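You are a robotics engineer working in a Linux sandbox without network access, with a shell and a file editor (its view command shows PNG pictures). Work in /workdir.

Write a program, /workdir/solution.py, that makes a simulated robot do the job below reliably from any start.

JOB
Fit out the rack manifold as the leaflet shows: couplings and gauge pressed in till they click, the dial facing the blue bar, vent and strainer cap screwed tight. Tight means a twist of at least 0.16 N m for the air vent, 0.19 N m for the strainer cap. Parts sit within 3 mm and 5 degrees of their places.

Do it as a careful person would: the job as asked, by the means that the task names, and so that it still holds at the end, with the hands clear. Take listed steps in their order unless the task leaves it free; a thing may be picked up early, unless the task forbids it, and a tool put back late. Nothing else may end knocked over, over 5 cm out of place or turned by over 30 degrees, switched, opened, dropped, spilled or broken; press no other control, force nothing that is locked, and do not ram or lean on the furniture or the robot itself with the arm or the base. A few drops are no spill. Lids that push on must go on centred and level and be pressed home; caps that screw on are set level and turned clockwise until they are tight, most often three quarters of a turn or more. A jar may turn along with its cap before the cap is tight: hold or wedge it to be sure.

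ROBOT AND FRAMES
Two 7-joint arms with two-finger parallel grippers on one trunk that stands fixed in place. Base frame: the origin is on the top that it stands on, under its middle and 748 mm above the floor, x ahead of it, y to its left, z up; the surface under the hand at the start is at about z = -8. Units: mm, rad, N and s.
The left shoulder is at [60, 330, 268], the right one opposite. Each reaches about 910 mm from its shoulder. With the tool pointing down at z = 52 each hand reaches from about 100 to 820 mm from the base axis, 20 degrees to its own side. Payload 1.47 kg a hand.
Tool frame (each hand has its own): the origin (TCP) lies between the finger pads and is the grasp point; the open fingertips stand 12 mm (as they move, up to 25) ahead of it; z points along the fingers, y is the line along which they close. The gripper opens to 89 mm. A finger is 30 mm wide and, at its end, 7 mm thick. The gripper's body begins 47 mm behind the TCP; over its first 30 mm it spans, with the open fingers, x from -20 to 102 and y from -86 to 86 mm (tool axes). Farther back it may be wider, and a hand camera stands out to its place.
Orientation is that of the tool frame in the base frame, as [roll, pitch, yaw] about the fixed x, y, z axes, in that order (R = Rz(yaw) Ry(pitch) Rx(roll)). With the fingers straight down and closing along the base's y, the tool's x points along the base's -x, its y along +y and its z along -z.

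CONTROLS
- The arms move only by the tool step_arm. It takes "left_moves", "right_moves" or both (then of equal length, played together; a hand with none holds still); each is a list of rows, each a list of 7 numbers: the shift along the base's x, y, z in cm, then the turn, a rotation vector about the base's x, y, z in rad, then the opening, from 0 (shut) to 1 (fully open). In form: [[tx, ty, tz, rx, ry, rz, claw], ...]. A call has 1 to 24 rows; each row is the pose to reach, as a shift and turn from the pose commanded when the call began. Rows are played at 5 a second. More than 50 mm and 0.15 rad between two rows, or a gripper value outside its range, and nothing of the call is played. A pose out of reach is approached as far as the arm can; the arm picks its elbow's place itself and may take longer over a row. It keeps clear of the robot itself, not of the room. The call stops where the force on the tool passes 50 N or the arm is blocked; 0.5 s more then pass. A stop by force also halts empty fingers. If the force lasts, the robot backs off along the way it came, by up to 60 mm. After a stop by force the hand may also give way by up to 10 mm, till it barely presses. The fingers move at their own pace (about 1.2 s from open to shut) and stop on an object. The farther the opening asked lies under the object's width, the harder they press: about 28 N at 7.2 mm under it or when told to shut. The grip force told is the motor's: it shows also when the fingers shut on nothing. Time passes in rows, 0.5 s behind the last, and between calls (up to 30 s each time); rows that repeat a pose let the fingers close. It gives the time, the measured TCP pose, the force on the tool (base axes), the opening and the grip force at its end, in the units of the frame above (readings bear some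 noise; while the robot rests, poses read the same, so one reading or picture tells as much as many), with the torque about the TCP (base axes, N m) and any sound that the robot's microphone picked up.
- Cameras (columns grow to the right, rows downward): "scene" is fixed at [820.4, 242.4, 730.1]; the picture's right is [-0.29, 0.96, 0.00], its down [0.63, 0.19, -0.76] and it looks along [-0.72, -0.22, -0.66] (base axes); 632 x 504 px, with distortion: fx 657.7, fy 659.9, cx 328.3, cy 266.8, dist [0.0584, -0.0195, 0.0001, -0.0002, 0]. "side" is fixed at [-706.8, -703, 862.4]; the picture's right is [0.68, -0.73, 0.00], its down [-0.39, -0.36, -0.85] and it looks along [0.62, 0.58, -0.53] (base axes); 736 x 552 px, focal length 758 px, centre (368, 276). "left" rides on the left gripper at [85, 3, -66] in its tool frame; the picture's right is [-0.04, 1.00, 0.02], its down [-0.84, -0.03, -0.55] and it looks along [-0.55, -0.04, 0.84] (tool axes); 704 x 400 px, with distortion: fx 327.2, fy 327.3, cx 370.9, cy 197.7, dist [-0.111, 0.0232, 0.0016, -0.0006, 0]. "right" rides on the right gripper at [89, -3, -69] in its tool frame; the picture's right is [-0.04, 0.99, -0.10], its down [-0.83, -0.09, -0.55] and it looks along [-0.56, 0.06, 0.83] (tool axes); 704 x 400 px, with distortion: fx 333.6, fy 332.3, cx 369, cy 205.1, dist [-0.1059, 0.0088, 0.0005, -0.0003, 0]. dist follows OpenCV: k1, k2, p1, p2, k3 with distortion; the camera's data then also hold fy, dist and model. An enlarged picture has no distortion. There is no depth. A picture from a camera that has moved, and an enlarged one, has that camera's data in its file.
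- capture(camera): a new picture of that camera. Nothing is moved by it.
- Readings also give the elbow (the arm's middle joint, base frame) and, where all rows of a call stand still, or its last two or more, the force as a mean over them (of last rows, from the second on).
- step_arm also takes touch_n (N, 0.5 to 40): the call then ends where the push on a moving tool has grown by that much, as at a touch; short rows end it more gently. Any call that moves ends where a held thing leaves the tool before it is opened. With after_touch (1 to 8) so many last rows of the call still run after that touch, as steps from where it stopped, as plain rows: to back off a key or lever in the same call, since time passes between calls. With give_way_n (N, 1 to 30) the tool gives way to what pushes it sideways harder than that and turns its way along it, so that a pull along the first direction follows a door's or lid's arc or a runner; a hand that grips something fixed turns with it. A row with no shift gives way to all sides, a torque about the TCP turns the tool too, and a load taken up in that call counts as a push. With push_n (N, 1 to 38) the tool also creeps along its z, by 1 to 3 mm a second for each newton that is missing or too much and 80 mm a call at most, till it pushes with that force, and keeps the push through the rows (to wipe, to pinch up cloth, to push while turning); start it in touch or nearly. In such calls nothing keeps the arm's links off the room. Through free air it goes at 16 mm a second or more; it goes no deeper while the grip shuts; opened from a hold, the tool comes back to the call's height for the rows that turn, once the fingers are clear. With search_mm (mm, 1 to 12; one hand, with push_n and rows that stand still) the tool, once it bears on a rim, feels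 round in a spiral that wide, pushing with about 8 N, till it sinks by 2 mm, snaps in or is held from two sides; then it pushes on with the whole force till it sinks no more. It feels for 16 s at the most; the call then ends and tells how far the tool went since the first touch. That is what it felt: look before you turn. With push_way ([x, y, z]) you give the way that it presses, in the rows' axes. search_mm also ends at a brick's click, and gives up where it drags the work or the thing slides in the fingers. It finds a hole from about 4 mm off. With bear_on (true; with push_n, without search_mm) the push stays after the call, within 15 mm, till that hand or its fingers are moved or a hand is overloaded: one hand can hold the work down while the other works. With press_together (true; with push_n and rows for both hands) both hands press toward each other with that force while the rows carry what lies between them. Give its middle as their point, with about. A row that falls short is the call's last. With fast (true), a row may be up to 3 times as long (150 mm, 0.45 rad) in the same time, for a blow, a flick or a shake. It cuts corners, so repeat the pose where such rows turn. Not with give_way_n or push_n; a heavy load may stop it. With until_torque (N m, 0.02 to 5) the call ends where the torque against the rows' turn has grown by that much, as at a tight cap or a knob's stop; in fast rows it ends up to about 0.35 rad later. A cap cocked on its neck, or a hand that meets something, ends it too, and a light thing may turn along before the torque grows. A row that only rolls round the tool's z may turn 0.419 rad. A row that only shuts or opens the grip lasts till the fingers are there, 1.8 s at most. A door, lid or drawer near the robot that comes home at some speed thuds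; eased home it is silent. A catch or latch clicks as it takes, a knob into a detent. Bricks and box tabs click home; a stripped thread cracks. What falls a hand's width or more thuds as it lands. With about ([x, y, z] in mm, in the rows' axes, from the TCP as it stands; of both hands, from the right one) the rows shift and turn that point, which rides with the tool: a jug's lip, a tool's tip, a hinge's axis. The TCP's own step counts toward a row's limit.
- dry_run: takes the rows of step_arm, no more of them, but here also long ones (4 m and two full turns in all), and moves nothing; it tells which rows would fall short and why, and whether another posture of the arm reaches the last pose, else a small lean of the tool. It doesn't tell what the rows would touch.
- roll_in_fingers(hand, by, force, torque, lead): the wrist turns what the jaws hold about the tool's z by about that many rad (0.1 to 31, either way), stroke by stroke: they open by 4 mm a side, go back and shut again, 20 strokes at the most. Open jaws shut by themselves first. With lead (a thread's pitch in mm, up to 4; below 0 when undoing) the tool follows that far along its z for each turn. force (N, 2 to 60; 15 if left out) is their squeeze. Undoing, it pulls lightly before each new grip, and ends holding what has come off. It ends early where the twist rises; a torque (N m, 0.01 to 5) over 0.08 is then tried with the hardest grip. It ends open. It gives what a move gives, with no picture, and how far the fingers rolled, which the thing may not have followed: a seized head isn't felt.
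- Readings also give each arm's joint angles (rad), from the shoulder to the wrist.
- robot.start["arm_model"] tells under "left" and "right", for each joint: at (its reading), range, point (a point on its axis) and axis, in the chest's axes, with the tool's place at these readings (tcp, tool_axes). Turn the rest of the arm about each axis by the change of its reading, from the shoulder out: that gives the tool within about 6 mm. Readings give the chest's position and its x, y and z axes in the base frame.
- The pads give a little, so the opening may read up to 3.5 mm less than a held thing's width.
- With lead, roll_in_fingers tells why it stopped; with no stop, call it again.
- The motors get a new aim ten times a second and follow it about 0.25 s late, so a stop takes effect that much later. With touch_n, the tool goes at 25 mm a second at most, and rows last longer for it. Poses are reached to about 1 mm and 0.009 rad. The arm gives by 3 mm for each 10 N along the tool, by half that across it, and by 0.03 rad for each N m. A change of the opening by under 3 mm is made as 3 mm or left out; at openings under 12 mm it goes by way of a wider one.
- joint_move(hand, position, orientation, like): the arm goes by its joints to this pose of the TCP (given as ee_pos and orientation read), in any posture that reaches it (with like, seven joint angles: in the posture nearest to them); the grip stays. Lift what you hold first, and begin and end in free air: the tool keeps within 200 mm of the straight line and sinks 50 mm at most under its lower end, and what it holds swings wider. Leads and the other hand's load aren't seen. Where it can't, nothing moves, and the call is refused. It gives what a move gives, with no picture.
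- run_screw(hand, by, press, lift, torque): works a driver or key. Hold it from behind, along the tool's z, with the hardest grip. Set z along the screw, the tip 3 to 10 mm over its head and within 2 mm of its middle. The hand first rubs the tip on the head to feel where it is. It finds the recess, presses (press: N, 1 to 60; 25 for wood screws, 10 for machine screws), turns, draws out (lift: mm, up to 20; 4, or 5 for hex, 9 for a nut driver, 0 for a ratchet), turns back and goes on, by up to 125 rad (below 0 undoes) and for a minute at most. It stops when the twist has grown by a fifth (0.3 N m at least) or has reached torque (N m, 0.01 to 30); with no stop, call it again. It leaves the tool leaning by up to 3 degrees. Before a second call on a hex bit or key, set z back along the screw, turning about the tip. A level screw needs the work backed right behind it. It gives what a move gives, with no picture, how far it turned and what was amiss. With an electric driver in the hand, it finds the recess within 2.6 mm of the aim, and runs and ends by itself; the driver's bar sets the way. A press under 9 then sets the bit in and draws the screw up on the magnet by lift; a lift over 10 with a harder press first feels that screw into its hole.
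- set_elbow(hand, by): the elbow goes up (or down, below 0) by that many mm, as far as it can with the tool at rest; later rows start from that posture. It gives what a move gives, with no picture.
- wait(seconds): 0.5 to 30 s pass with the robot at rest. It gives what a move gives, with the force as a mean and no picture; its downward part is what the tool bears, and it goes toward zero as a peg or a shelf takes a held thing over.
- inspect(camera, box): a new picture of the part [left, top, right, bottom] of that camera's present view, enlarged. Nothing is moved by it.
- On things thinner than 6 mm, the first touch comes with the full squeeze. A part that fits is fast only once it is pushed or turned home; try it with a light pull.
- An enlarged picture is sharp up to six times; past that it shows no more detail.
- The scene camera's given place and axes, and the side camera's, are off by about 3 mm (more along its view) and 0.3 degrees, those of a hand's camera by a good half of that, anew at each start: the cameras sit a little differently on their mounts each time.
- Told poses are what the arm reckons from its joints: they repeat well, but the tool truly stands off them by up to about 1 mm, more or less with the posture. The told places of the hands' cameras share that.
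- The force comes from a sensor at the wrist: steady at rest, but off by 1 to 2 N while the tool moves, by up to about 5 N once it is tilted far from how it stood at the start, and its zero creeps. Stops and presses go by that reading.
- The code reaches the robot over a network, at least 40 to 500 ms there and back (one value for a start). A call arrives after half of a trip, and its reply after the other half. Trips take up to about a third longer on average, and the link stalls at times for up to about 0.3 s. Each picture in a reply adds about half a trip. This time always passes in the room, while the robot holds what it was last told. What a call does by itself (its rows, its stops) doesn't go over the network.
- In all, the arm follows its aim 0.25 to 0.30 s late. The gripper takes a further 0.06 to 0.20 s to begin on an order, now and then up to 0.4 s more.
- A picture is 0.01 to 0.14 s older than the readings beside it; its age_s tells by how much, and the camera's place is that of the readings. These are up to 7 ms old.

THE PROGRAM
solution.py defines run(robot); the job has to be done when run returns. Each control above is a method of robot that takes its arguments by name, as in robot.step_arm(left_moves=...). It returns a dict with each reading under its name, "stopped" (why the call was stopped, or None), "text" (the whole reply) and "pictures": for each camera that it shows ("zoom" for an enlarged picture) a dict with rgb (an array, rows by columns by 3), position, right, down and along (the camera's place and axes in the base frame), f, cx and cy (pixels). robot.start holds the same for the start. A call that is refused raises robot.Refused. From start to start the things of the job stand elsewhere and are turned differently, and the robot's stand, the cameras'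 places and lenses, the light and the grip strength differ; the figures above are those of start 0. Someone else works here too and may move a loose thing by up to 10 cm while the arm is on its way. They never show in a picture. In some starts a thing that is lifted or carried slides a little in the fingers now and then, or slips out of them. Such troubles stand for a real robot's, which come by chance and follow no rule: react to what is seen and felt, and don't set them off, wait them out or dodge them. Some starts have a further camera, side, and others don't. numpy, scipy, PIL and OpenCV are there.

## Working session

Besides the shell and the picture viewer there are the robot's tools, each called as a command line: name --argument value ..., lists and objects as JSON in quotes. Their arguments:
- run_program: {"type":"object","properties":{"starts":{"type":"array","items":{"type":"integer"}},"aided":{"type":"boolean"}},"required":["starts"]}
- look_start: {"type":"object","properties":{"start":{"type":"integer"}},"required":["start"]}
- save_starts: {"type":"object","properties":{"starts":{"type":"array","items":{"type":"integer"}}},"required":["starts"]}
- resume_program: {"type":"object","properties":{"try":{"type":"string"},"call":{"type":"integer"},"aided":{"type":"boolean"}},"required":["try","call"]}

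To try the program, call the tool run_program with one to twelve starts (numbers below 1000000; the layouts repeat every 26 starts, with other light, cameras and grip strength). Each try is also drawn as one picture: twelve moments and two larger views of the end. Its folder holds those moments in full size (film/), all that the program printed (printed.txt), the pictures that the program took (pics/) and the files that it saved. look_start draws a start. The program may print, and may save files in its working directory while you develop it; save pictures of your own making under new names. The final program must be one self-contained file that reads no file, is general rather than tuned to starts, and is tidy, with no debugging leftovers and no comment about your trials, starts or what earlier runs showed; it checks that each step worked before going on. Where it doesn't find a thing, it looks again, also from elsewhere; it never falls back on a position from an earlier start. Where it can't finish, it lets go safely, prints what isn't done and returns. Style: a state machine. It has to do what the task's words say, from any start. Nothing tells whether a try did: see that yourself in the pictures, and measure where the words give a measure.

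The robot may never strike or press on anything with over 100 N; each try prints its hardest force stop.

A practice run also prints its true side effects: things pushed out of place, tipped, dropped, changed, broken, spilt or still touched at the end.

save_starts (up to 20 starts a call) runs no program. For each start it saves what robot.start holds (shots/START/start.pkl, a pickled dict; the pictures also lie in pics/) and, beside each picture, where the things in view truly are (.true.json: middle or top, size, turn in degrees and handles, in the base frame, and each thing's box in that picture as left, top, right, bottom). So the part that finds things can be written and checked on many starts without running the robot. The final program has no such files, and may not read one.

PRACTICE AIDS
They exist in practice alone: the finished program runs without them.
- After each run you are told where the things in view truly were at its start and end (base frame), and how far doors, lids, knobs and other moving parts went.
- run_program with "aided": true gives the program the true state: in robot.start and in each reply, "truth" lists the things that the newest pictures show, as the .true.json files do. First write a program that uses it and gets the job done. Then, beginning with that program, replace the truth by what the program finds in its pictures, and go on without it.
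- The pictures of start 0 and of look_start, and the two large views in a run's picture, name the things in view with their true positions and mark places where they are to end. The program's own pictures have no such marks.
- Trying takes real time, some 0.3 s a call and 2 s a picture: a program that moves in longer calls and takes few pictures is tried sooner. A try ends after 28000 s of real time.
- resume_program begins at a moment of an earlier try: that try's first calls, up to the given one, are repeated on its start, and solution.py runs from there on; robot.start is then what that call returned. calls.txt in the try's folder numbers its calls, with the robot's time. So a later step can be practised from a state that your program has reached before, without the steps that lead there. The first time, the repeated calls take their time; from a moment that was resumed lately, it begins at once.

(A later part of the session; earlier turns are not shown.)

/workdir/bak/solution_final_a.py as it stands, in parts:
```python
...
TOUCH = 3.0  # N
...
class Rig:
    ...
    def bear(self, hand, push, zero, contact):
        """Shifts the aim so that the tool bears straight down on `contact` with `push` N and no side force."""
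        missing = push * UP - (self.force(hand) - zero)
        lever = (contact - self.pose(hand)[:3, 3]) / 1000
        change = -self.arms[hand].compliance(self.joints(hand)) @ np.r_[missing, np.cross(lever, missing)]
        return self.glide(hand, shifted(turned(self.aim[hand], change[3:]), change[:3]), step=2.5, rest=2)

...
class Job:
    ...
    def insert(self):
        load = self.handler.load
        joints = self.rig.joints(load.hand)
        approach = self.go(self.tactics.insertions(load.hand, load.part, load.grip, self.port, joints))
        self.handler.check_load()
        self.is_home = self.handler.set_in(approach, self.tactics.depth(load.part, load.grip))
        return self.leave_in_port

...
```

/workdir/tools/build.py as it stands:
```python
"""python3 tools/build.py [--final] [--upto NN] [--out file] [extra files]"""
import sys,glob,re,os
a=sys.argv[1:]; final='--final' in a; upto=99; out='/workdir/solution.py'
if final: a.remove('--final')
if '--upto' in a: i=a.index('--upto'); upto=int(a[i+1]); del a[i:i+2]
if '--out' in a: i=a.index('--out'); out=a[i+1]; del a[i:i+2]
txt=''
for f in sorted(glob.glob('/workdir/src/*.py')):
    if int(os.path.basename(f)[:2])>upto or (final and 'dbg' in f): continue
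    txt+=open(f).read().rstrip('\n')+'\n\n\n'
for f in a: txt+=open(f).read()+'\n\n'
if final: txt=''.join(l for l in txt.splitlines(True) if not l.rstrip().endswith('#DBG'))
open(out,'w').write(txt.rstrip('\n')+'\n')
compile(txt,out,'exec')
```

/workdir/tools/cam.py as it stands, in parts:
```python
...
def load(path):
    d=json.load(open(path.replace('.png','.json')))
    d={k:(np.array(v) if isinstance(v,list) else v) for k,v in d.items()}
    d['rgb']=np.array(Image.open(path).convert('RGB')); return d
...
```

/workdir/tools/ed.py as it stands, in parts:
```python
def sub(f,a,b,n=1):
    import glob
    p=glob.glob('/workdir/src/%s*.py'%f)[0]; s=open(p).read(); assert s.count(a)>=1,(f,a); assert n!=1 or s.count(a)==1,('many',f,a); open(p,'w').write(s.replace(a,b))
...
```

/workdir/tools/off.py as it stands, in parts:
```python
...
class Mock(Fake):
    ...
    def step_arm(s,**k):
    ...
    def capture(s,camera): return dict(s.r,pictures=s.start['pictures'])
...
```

View /workdir/v_ends.png

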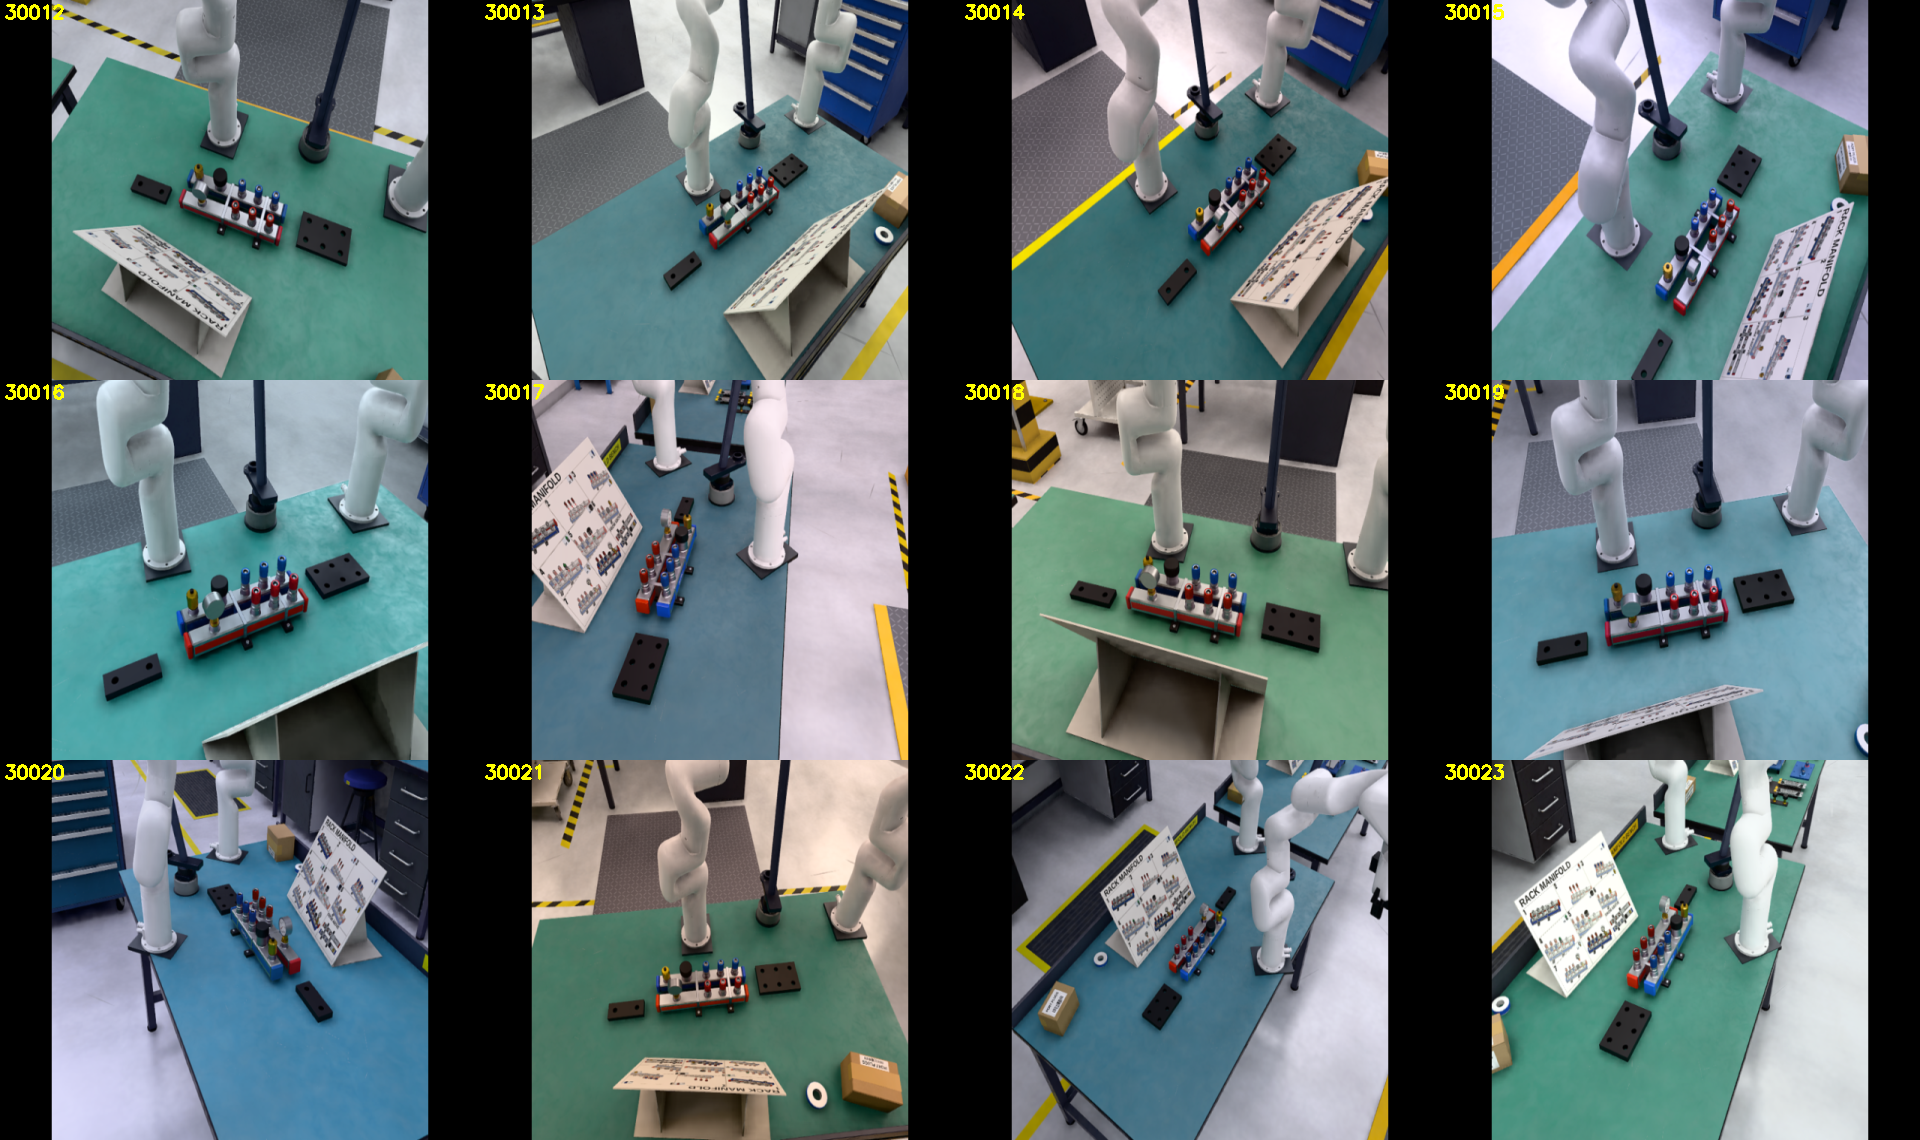

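View /workdir/v_finds.png

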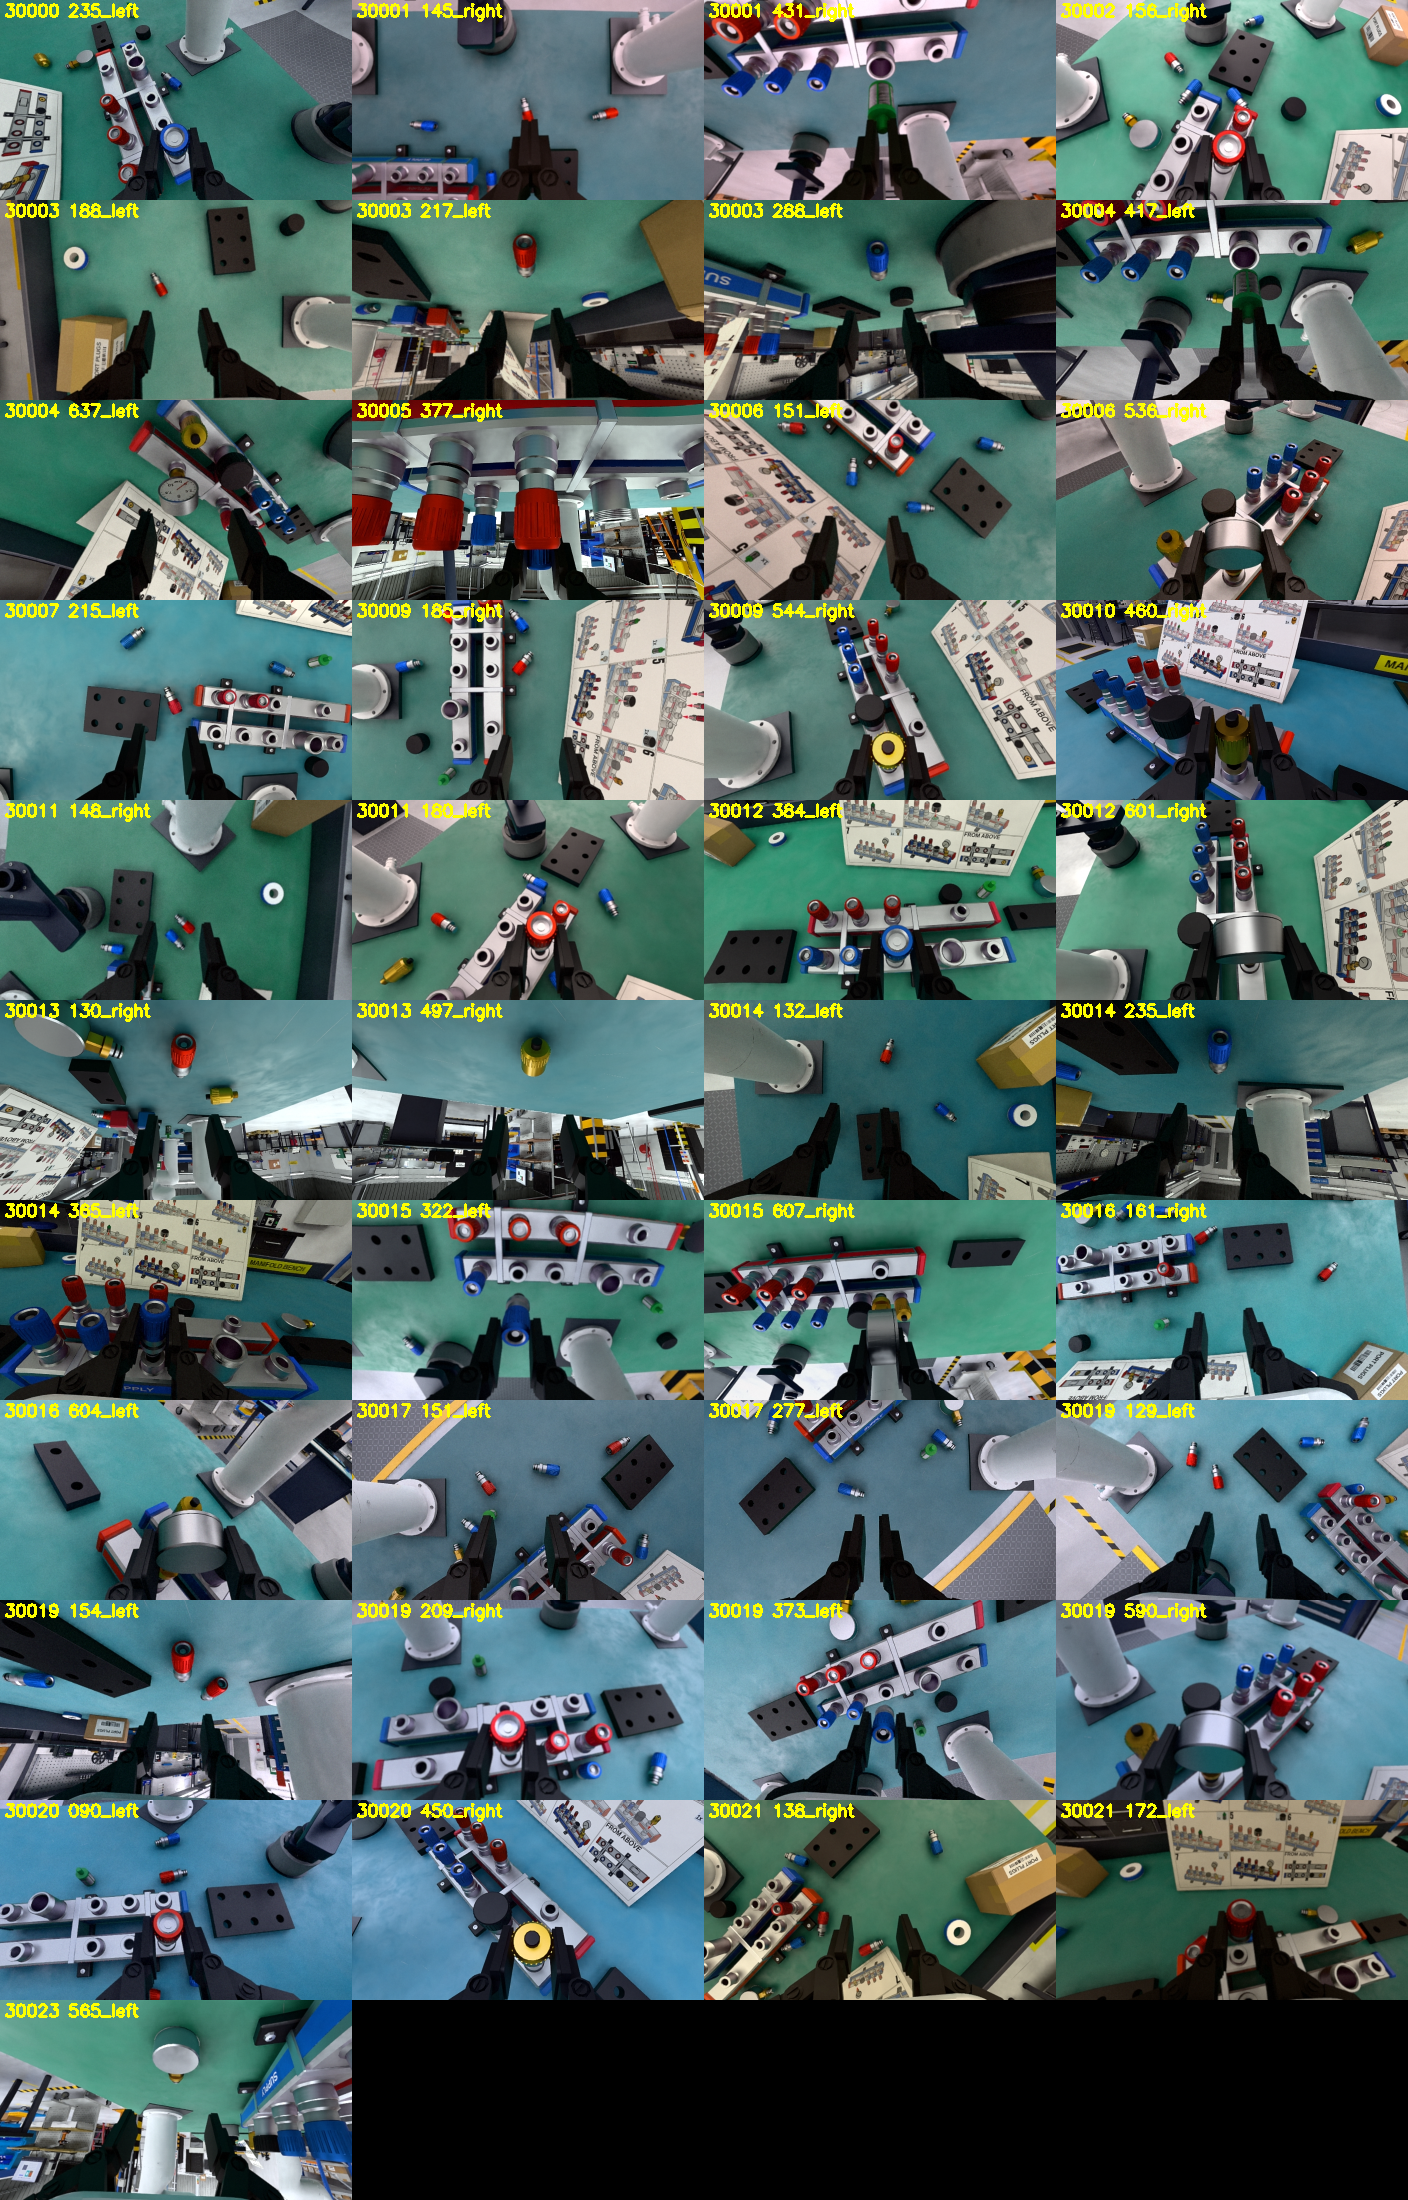

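```bash
cd /workdir && grep -n "travel" src/65_parts.py | head; python3 - <<'E'
import glob, json, os
for f in sorted(glob.glob('runs/053_start30005/pics/*.json')):
    n=int(os.path.basename(f)[:3])
    if 60<n<300 and 'true' not in f:
        j=json.load(open(f)); print(os.path.basename(f), j['position'], [round(a,2) for a in j['along']])
E
sed -n 55,260p runs/053_start30005/calls.txt | awk '{printf "%s:%s:%s ", $1, $2, substr($4,1,1)}'
```

```text
13:    travel: float  # how much deeper it is then pressed or screwed
40:                top_grip=(32, 21.8), entry=6.4, travel=5.0, entry_pushes=(6, 10, 13, 16))
48:            top_grip=(24, 26), entry=3.3, travel=4.0, twist=0.16)
53:                top_grip=(38.5, 9), entry=34, travel=0, rests=("standing", "lying"))
57:           top_grip=(8, 41.4), entry=1.5, travel=3.2, twist=0.19, rests=("standing", "lying"))
61:             top_grip=(50, 20.9), entry=10.0, travel=1.0, head=(54.4, 22.1, 20.9))
082_left.json [446.1, -272.0, 124.4] [-0.16, 0.8, -0.58]
084_left.json [338.2, -205.3, 284.6] [-0.01, -0.0, -1.0]
087_left.json [308.2, -184.7, 181.6] [0.02, 0.25, -0.97]
098_left.json [388.8, -107.9, 107.4] [-0.43, -0.87, 0.25]
102_left.json [388.8, -108.0, 50.7] [-0.44, -0.86, 0.26]
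149_right.json [216.0, 92.1, 199.8] [0.14, 0.02, -0.99]
161_right.json [416.2, -353.4, 127.1] [-0.62, 0.78, -0.13]
165_right.json [416.9, -353.9, 72.5] [-0.62, 0.77, -0.13]
186_right.json [473.9, -206.0, 99.4] [0.15, 0.89, -0.44]
198_right.json [354.1, -323.0, 275.3] [-0.4, 0.24, -0.89]
202_right.json [353.3, -323.5, 219.5] [-0.39, 0.24, -0.89]
250_left.json [371.3, -330.3, 182.9] [0.17, 0.19, -0.97]
262_left.json [167.4, -190.3, 107.8] [0.97, -0.07, 0.25]
265_left.json [167.8, -190.7, 52.1] [0.97, -0.07, 0.25]
288_right.json [340.6, -385.0, 189.1] [0.15, 0.16, -0.97]
55:135.6:j 56:137.4:j 57:140.1:j 58:144.1:s 59:146.1:s 60:148.7:s 61:150.6:s 62:171.9:s 63:174.7:j 64:175.0:c 65:178.8:j 66:179.1:c 67:186.2:j 68:186.5:c 69:188.7:s 70:192.1:s 71:194.1:s 72:196.4:s 73:197.8:s 74:199.9:s 75:201.7:s 76:204.5:j 77:206.4:j 78:206.7:c 79:210.0:s 80:212.0:s 81:212.3:c 82:216.1:s 83:217.8:s 84:219.2:s 85:220.8:s 86:222.4:s 87:224.1:s 88:225.5:s 89:227.2:s 90:228.8:s 91:230.4:s 92:231.9:s 93:233.7:s 94:235.7:s 95:237.2:s 96:238.8:s 97:240.4:s 98:242.3:s 99:244.7:s 100:247.5:j 101:250.0:s 102:251.8:s 103:255.4:s 104:257.4:s 105:259.1:s 106:260.7:s 107:262.3:s 108:264.0:s 109:265.6:s 110:267.6:s 111:269.9:s 112:271.5:s 113:276.5:s 114:278.4:j 115:281.1:j 116:283.8:j 117:286.5:j 118:288.8:j 119:291.7:j 120:294.9:j 121:297.8:j 122:298.1:c 123:300.0:s 124:304.2:s 125:306.2:s 126:308.6:s 127:310.1:s 128:312.1:s 129:313.9:s 130:315.9:j 131:318.4:j 132:319.8:j 133:320.1:c 134:323.4:s 135:325.4:s 136:325.7:c 137:329.6:s 138:331.0:s 139:332.4:s 140:333.9:s 141:335.3:s 142:336.7:s 143:338.1:s 144:339.6:s 145:341.0:s 146:342.4:s 147:343.9:s 148:345.3:s 149:346.9:s 150:348.4:s 151:350.0:s 152:351.6:s 153:353.5:s 154:357.0:s 155:359.3:j 156:359.6:c 157:361.3:s 158:364.7:s 159:366.6:s 160:368.9:s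 161:370.4:s 162:372.5:s 163:374.3:s 164:378.6:j 165:380.7:j 166:382.3:j 167:382.6:c 168:385.9:s 169:387.9:s 170:388.2:c 171:391.7:s 172:393.2:s 173:394.6:s 174:396.0:s 175:397.5:s 176:398.9:s 177:400.3:s 178:401.8:s 179:403.2:s 180:404.6:s 181:406.0:s 182:407.5:s 183:408.9:s 184:410.3:s 185:411.8:s 186:413.2:s 187:414.6:s 188:416.1:s 189:417.7:s 190:419.1:s 191:420.7:s 192:422.6:s 193:424.4:s 194:427.2:j 195:429.7:j 196:432.5:j 197:434.6:j 198:437.3:j 199:439.4:j 200:442.4:s 201:444.4:s 202:447.9:s 203:450.0:s 204:451.6:s 205:453.2:s 206:454.9:s 207:456.5:s 208:458.1:s 209:460.4:s 210:462.6:s 211:464.2:s 212:468.5:s 213:471.4:j 214:473.4:j 215:473.7:c 216:475.8:s 217:480.0:s 218:481.8:s 219:484.4:s 220:485.8:s 221:488.0:s 222:489.9:s 223:492.3:j 224:494.2:j 225:495.9:j 226:496.2:c 227:499.5:s 228:501.5:s 229:501.8:c 230:505.6:s 231:507.3:s 232:508.7:s 233:510.4:s 234:512.0:s 235:513.6:s 236:515.2:s 237:516.9:s 238:518.3:s 239:520.3:s 240:521.8:s 241:523.4:s 242:525.2:s 243:527.3:s 244:529.6:s 245:532.4:j 246:534.4:j 247:537.3:j 248:540.6:j 249:543.9:j 250:544.2:c 251:546.3:s 252:549.7:s 253:551.5:s 254:553.9:s 255:555.1:s 256:557.1:s 257:559.0:s 258:561.7:j 259:563.5:j 260:565.7:j 
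```

View /workdir/runs/053_start30005/pics/377_right.png

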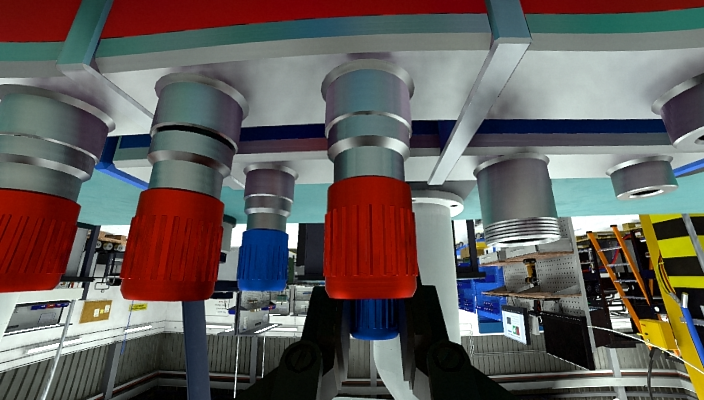

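```bash
cd /workdir && cat > solution.py <<'E'
import numpy as np
def run(robot):
    r = robot.start
    claw = (r["right_width"] - 10) / 89
    def show(tag, r):
        extra = [l for l in r["text"].splitlines() if "click" in l or "stopped" in l]
        print(tag, "z", r["right_ee_pos"][2], "F", r["right_force"], "w", r["right_width"], extra)
    def truth():
        r = robot.capture(camera="scene")
        r2 = robot.capture(camera="right")
        for t in r2.get("truth", []):
            if "red port" in t["name"] and t["centre"][2] > 40:
                print({k: t[k] for k in t if k not in ("box", "size", "handles")})
    show("start", r); truth()
    for dz in [0.08] * 3 + [-0.12] * 9:
        r = robot.step_arm(right_moves=[[0, 0, dz, 0, 0, 0, claw]] * 4)
        show(dz, r)
        if dz > 0: truth()
    truth()
E
```

```text
(no output)
```

resume_program --try "053_start30005" --call 151 --aided true

```text
start 30005: the program ran to its end; ended at 375 s after 22 calls; force stops 0; side effects: mf red is still touched; picture: runs/056_start30005/film.png
truly, at the start (base frame, mm): mesh strainer middle [248.0, -501.0, 15.0], turned -40.0 degrees; blue port coupling middle [149.0, -299.0, 2.0], turned 89.0 degrees; blue port coupling middle [397.0, -302.0, 2.0], turned -132.0 degrees; blue port coupling middle [400.0, -367.0, 2.0], turned 173.0 degrees; red port coupling middle [425.0, -152.0, 2.0], turned 101.0 degrees; red port coupling middle [314.0, -147.0, 2.0], turned -95.0 degrees; red port coupling middle [199.0, 97.0, 2.0], turned -6.0 degrees; strainer cap middle [178.0, -546.0, 3.0], turned -36.0 degrees; air vent middle [432.0, -569.0, 4.0], turned -6.0 degrees; push-in gauge middle [119.0, -449.0, 1.0], turned 126.0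 degrees; manifold leaflet middle [564.0, -286.0, 114.0], turned -99.0 degrees; thread tape roll middle [630.0, 26.0, -1.0], turned 108.0 degrees
truly, at the end (base frame, mm): mesh strainer middle [248.0, -501.0, 15.0], turned -40.0 degrees; blue port coupling middle [149.0, -299.0, 2.0], turned 89.0 degrees; blue port coupling middle [397.0, -302.0, 2.0], turned -132.0 degrees; blue port coupling middle [400.0, -367.0, 2.0], turned 173.0 degrees; red port coupling middle [483.0, -75.0, 2.0], turned 0.0 degrees; red port coupling middle [338.0, -205.0, 68.0], turned 61.0 degrees; red port coupling middle [334.0, -256.0, 68.0], turned -51.0 degrees; strainer cap middle [178.0, -546.0, 3.0], turned -36.0 degrees; air vent middle [432.0, -569.0, 4.0], turned -6.0 degrees; push-in gauge middle [119.0, -449.0, 1.0], turned 126.0 degrees; manifold leaflet middle [564.0, -286.0, 114.0], turned -99.0 degrees; thread tape roll middle [630.0, 26.0, -1.0], turned 108.0 degrees
start z 89.1 F [0.2, -0.3, -0.2] w 25.2 []
{'name': 'red port coupling', 'centre': [338.0, -205.0, 68.0], 'yaw': 61.0, 'tilt': 0, 'foot_top_z': [41.0, 96.0]}
{'name': 'red port coupling', 'centre': [334.0, -255.0, 70.0], 'yaw': -52.0, 'tilt': 2, 'foot_top_z': [42.0, 97.0]}
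0.08 z 89.2 F [0.9, -0.7, -0.1] w 22.5 []
{'name': 'red port coupling', 'centre': [338.0, -205.0, 68.0], 'yaw': 61.0, 'tilt': 0, 'foot_top_z': [41.0, 96.0]}
{'name': 'red port coupling', 'centre': [334.0, -255.0, 70.0], 'yaw': -52.0, 'tilt': 2, 'foot_top_z': [42.0, 97.0]}
0.08 z 89.3 F [1.4, -1.2, -3.0] w 22.5 []
{'name': 'red port coupling', 'centre': [338.0, -205.0, 68.0], 'yaw': 61.0, 'tilt': 0, 'foot_top_z': [41.0, 96.0]}
{'name': 'red port coupling', 'centre': [334.0, -255.0, 70.0], 'yaw': -52.0, 'tilt': 2, 'foot_top_z': [42.0, 97.0]}
0.08 z 89.3 F [1.3, -1.5, -3.7] w 22.5 []
{'name': 'red port coupling', 'centre': [338.0, -205.0, 68.0], 'yaw': 61.0, 'tilt': 0, 'foot_top_z': [41.0, 96.0]}
{'name': 'red port coupling', 'centre': [334.0, -255.0, 70.0], 'yaw': -52.0, 'tilt': 2, 'foot_top_z': [42.0, 97.0]}
-0.12 z 89.3 F [1.0, -1.6, -0.2] w 22.5 []
-0.12 z 89.3 F [0.4, -0.8, -0.3] w 22.5 []
-0.12 z 89.2 F [-0.1, -1.0, 2.8] w 22.5 []
-0.12 z 89.1 F [-0.8, -0.9, 6.0] w 22.5 []
-0.12 z 89.1 F [-1.4, -1.0, 9.2] w 22.5 []
-0.12 z 89.0 F [-2.3, -1.2, 12.4] w 22.5 []
-0.12 z 88.8 F [-3.3, -1.0, 15.3] w 22.5 []
-0.12 z 88.0 F [-3.3, -1.6, 18.2] w 22.5 []
-0.12 z 87.7 F [-4.5, -1.8, 21.5] w 22.5 []
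{'name': 'red port coupling', 'centre': [338.0, -205.0, 68.0], 'yaw': 61.0, 'tilt': 0, 'foot_top_z': [41.0, 96.0]}
{'name': 'red port coupling', 'centre': [334.0, -256.0, 68.0], 'yaw': -51.0, 'tilt': 0, 'foot_top_z': [41.0, 96.0]}
```

```bash
cd /workdir && cp bak/solution_final_a.py solution.py && cmp solution.py runs/055_start30023/solution.py && echo restored
```

```text
restored
```

```bash
cd /workdir && grep -n "def bear" -A32 src/40_rig.py; grep -n "def follow" -A42 src/40_rig.py; grep -n "clicked" src/40_rig.py; cat tools/ed.py; grep -h "PUSH" runs/052_start20029/log.txt | cut -c1-90 | head -50
```

```text
132:    def bear(self, hand, push, zero, contact):
133-        """Shifts the aim so that the tool bears straight down on `contact` with `push` N and no side force."""
134-        missing = push * UP - (self.force(hand) - zero)
135-        lever = (contact - self.pose(hand)[:3, 3]) / 1000
136-        change = -self.arms[hand].compliance(self.joints(hand)) @ np.r_[missing, np.cross(lever, missing)]
137-        return self.glide(hand, shifted(turned(self.aim[hand], change[3:]), change[:3]), step=2.5, rest=2)
138-
139-    def search(self, hand, reach, push):
140-        """Feels round for a hole under what the hand holds. Gives what the robot tells of it."""
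141-        row = [0.0] * 6 + [self.jaws[hand] / FULL_OPENING]
142-        reply = self.call("step_arm", **{hand + "_moves": [row] * 4}, search_mm=reach, push_n=push, push_way=[0, 0, -1])
143-        self.aim[hand] = self.pose(hand)
144-        return reply["stopped"] or ""
145-
146-    def look(self, camera):
147-        view = View(self.call("capture", camera=camera)["pictures"][camera], camera, self.corrections[camera])
148-        view.robot_balls = np.vstack([self.balls(hand) for hand in HANDS])
149-        view.bench_tones = self.bench_tones[camera]
150-        DBG.view(view)  #DBG
151-        return view
86:    def follow(self, hand, poses, **options):
87-        """Moves through the poses, one a row. Tells whether the move was stopped on its way."""
88-        claw = float(np.clip(self.jaws[hand] / FULL_OPENING, 0, 1))
89-        for first in range(0, len(poses), MOST_ROWS):
90-            start, part = self.aim[hand], poses[first:first + MOST_ROWS]
91-            rows = [[*((pose - start)[:3, 3] / 10).tolist(), *turn_between(start, pose).tolist(), claw]
92-                    for pose in part]
93-            reply = self.call("step_arm", **{hand + "_moves": rows}, **options)
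94-            short = any("out of reach" in key for key in reply)
95-            self.aim[hand] = self.pose(hand) if reply["stopped"] or short else part[-1]
96-            if reply["stopped"]:
97-                return True
98-            if short and norm((self.pose(hand) - part[-1])[:3, 3]) > 2:
99-                raise Setback(f"the {hand} arm fell short of its pose")
100-        return False
101-
102-    def glide(self, hand, goal, step, rest=0, **options):
103-        """Moves straight to a pose. Tells whether the move was stopped on its way."""
104-        return self.follow(hand, rows_through(self.aim[hand], [goal], step) + [goal] * rest, **options)
105-
106-    def move(self, hand, goal, step=ROW_SHIFT):
107-        """Moves straight to a pose through free air."""
108-        if self.glide(hand, goal, step):
109-            raise Setback(f"the {hand} arm was stopped on its way")
110-
111-    def rise(self, hand, by):
112-        self.move(hand, shifted(self.aim[hand], by * UP))
113-
114-    def lower(self, hand, goal, offset, step):
115-        """Feels its way to an offset from a pose, making up for what the arm misses its aim by. True at a touch."""
116-        pose = self.pose(hand)
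117-        aim = shifted(turned(self.aim[hand], turn_between(pose, goal)), (goal - pose)[:3, 3] + offset)
118-        return self.glide(hand, aim, step, rest=1, touch_n=TOUCH)
119-
120-    def set_jaws(self, hand, opening):
121-        self.jaws[hand] = float(np.clip(opening, 0, FULL_OPENING))
122-        self.follow(hand, [self.aim[hand]] * 3)
123-
124-    def swing(self, hand, joints, goal):
125-        """Moves by the joints to a pose, in the posture nearest to the given one."""
126-        reply = self.call("joint_move", hand=hand, position=goal[:3, 3].tolist(), orientation=roll_pitch_yaw(goal),
127-                          like=joints.tolist())
128-        self.aim[hand] = self.pose(hand) if reply["stopped"] else goal
48:        self.clicked = False
82:        self.clicked |= any(word in str(reply.get("heard")) for word in ("snap", "click"))
def sub(f,a,b,n=1):
    import glob
    p=glob.glob('/workdir/src/%s*.py'%f)[0]; s=open(p).read(); assert s.count(a)>=1,(f,a); assert n!=1 or s.count(a)==1,('many',f,a); open(p,'w').write(s.replace(a,b))
def between(f,a,z,b):
    import glob
    p=glob.glob('/workdir/src/%s*.py'%f)[0]; s=open(p).read(); i=s.index(a); j=s.index(z,i+1) if z else len(s); open(p,'w').write(s[:i]+b+s[j:])
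[86 208s cpu61 real549] PUSH 14 101.9 [ 0.2 -0.8 12.6] False
[87 210s cpu61 real551] PUSH 18 100.9 [ 0.7 -0.4 16.6] False
[88 211s cpu61 real552] PUSH 22 97.7 [ 1.1 -3.1 12.9] True
[126 276s cpu66 real632] PUSH 14 102.2 [-0.8  0.  14. ] False
[127 278s cpu66 real633] PUSH 18 102.1 [ 0.  -1.1 17.2] False
[128 279s cpu66 real634] PUSH 22 101.8 [ 0.5  0.3 19.3] False
[129 280s cpu66 real635] PUSH 25 101.4 [ 0.2  0.8 23. ] False
[130 282s cpu66 real636] PUSH 26 101.4 [ 0.2  0.8 23. ] False
[147 316s cpu66 real658] PUSH 10.0 133.0 [-0.1 -0.2  9. ] False
[148 317s cpu66 real659] PUSH 14.0 133.0 [ 1.2 -0.1 14. ] False
[149 318s cpu66 real660] PUSH 18.0 133.0 [-0.1 -0.8 17.6] False
[150 320s cpu66 real661] PUSH 22.0 132.9 [-0.1  0.5 21.8] False
[151 321s cpu66 real662] PUSH 26.0 132.7 [ 0.4 -0.5 25. ] False
[152 323s cpu66 real664] PUSH 30.0 128.5 [ 1.6 -2.2 22.8] True
[198 410s cpu70 real730] PUSH 10.0 134.3 [ 0.7 -0.6  8.3] False
[199 412s cpu70 real731] PUSH 14.0 134.0 [-0.1 -0.7 13.7] False
[200 413s cpu70 real732] PUSH 18.0 133.7 [ 0.1 -0.6 16.1] False
[201 414s cpu70 real733] PUSH 22.0 132.8 [ 0.1 -1.  21.5] False
[202 416s cpu70 real735] PUSH 26.0 132.5 [ 0.1 -0.4 25.2] False
[203 417s cpu70 real736] PUSH 30.0 128.7 [ 2.2 -4.4 23.1] True
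[232 469s cpu75 real784] PUSH 14 101.7 [-0.9  0.5 15.1] False
[233 470s cpu75 real785] PUSH 18 101.4 [ 0.2  0.2 17.4] False
[234 472s cpu75 real786] PUSH 22 101.1 [-0.2 -1.3 20.2] False
[235 473s cpu75 real787] PUSH 25 100.8 [ 0.4 -0.8 23.5] False
[236 474s cpu75 real788] PUSH 26 100.7 [ 0.   0.1 25.7] False
[248 497s cpu76 real804] PUSH 10.0 133.0 [ 0.  -0.2  8.6] False
[249 499s cpu76 real805] PUSH 14.0 133.0 [-0.2  0.1 14. ] False
[250 500s cpu76 real806] PUSH 18.0 132.9 [-0.5  0.4 18.2] False
[251 502s cpu76 real807] PUSH 22.0 132.9 [-0.3  0.2 22.3] False
[252 503s cpu76 real808] PUSH 26.0 132.8 [ 0.6  0.1 24.9] False
[253 504s cpu76 real809] PUSH 30.0 132.3 [ 0.2  0.1 28.7] False
[254 506s cpu76 real810] PUSH 34.0 129.0 [0.1 0.  0.2] True
[280 553s cpu80 real855] PUSH 14 101.3 [-0.8  0.4 13. ] False
[281 554s cpu80 real856] PUSH 18 100.4 [ 0.8 -1.1 16.8] False
[282 556s cpu80 real857] PUSH 22 99.7 [-0.2  0.7 20.5] False
[283 557s cpu80 real859] PUSH 25 95.9 [ 1.5 -5.3 15.8] True
[333 652s cpu92 real952] PUSH 14 101.6 [-0.7  0.2 14.5] False
[334 654s cpu92 real953] PUSH 18 101.1 [ 0.5 -1.7 16.1] False
[335 655s cpu92 real955] PUSH 22 100.4 [ 0.1 -0.4 20.7] False
[336 657s cpu92 real956] PUSH 25 98.9 [-0.2 -2.5 21.4] False
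[337 658s cpu92 real957] PUSH 26 98.5 [-1.   0.2 25.5] False
[349 681s cpu92 real973] PUSH 10.0 130.5 [-0.1 -0.8  8.8] False
[350 682s cpu92 real974] PUSH 14.0 130.3 [ 0.5  0.2 13.6] False
[351 684s cpu92 real975] PUSH 18.0 128.6 [ 0.2 -1.2 16.1] True
[540 1102s cpu105 real1260] PUSH 10.0 153.5 [ 0.6 -0.1  8.6] False
[541 1104s cpu105 real1261] PUSH 14.0 153.2 [-0.2 -0.3 14.2] False
[542 1105s cpu105 real1262] PUSH 18.0 153.1 [ 0.   0.1 17.4] False
[543 1106s cpu105 real1263] PUSH 22.0 152.3 [ 1.5 -0.9 19.2] True
```

```bash
cd /workdir && grep -l "passed\|50 N" runs/05[0-2]_*/log.txt | head -3; f=$(grep -l "50 N" runs/052_*/log.txt | head -1); grep -B4 -A7 "50 N" $f | cut -c1-330 | sed 's/ q \[[^]]*\]//' | head -30
```

```text
runs/050_start3284/log.txt
runs/050_start5286/log.txt
runs/050_start7288/log.txt
[252 503s cpu76 real808]   . step_ l  [235.7, -152.8, 132.8] F [0.5, 0.3, 24.9] T [-0.12, -0.01, -0.01] w 0.0 22.5  
[252 503s cpu76 real808] PUSH 26.0 132.8 [ 0.6  0.1 24.9] False
[253 504s cpu76 real809]   . step_ l  [235.6, -152.6, 132.3] F [0.1, 0.3, 28.7] T [-0.1, 0.01, -0.01] w 0.0 21.9  
[253 504s cpu76 real809] PUSH 30.0 132.3 [ 0.2  0.1 28.7] False
[254 506s cpu76 real810]   . step_ l  [236.3, -151.0, 129.0] F [0.0, 0.2, 0.2] T [-0.07, -0.01, -0.01] w 0.0 22.7 stopped in row 3 (left hand): the force on the tool passed its limit at 50 N (the readings are from after the stop); the commanded {'heard': 'snap'}
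[254 506s cpu76 real810] PUSH 34.0 129.0 [0.1 0.  0.2] True
[255 508s cpu76 real812]   . step_ l  [236.1, -151.5, 128.7] F [-0.4, 0.4, 14.7] T [-0.1, 0.03, 0.01] w 0.0 22.8  
[256 510s cpu76 real813]   . step_ l  [236.0, -151.4, 128.8] F [0.5, -0.9, 3.2] T [-0.11, 0.05, -0.01] w 0.0 22.1  
[256 510s cpu76 real813] PRESSED -0.02
[257 511s cpu76 real814]   . step_ l  [235.1, -150.2, 183.3] F [0.0, 0.5, 0.3] T [-0.09, -0.02, -0.01] w 0.0 22.8  
[257 511s cpu76 real814] STATE step_done blue 1
[257 511s cpu76 real814] STATE choose blue 1
```

```bash
cd /workdir && python3 - <<'E'
import sys; sys.path.insert(0,'tools')
from ed import sub
sub('85','HARDEST_PRESS = 42.0  # N\n','FIRM_PUSH = 26.0  # N\nHARDEST_PRESS = 42.0  # N\n')
sub('85','"""Bears down ever harder, till a click is heard."""','"""Bears down ever harder till a click is heard, pushes the part flush, and eases off."""')
sub('85','''        self.rig.bear(hand, 15, zero, contact)
        self.rig.bear(hand, TOUCH, zero, contact)
''','''        for push in (FIRM_PUSH, 15, TOUCH):
            self.rig.bear(hand, push, zero, contact)
''')
sub('85','(14, 18, 22, 25, 26)','(14, 18, 22, 25, FIRM_PUSH)')
E
python3 tools/build.py --final && python3 tools/lint.py; diff solution.py bak/solution_final_a.py; cp solution.py bak/solution_final_b.py
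```

```text
2875 lines
2322d2321
< FIRM_PUSH = 26.0  # N
2490c2489
<         """Bears down ever harder till a click is heard, pushes the part flush, and eases off."""
---
>         """Bears down ever harder, till a click is heard."""
2494,2495c2493,2494
<         for push in (FIRM_PUSH, 15, TOUCH):
<             self.rig.bear(hand, push, zero, contact)
---
>         self.rig.bear(hand, 15, zero, contact)
>         self.rig.bear(hand, TOUCH, zero, contact)
2525c2524
<             self.push_home(hand, zero, foot, (14, 18, 22, 25, FIRM_PUSH))
---
>             self.push_home(hand, zero, foot, (14, 18, 22, 25, 26))
```

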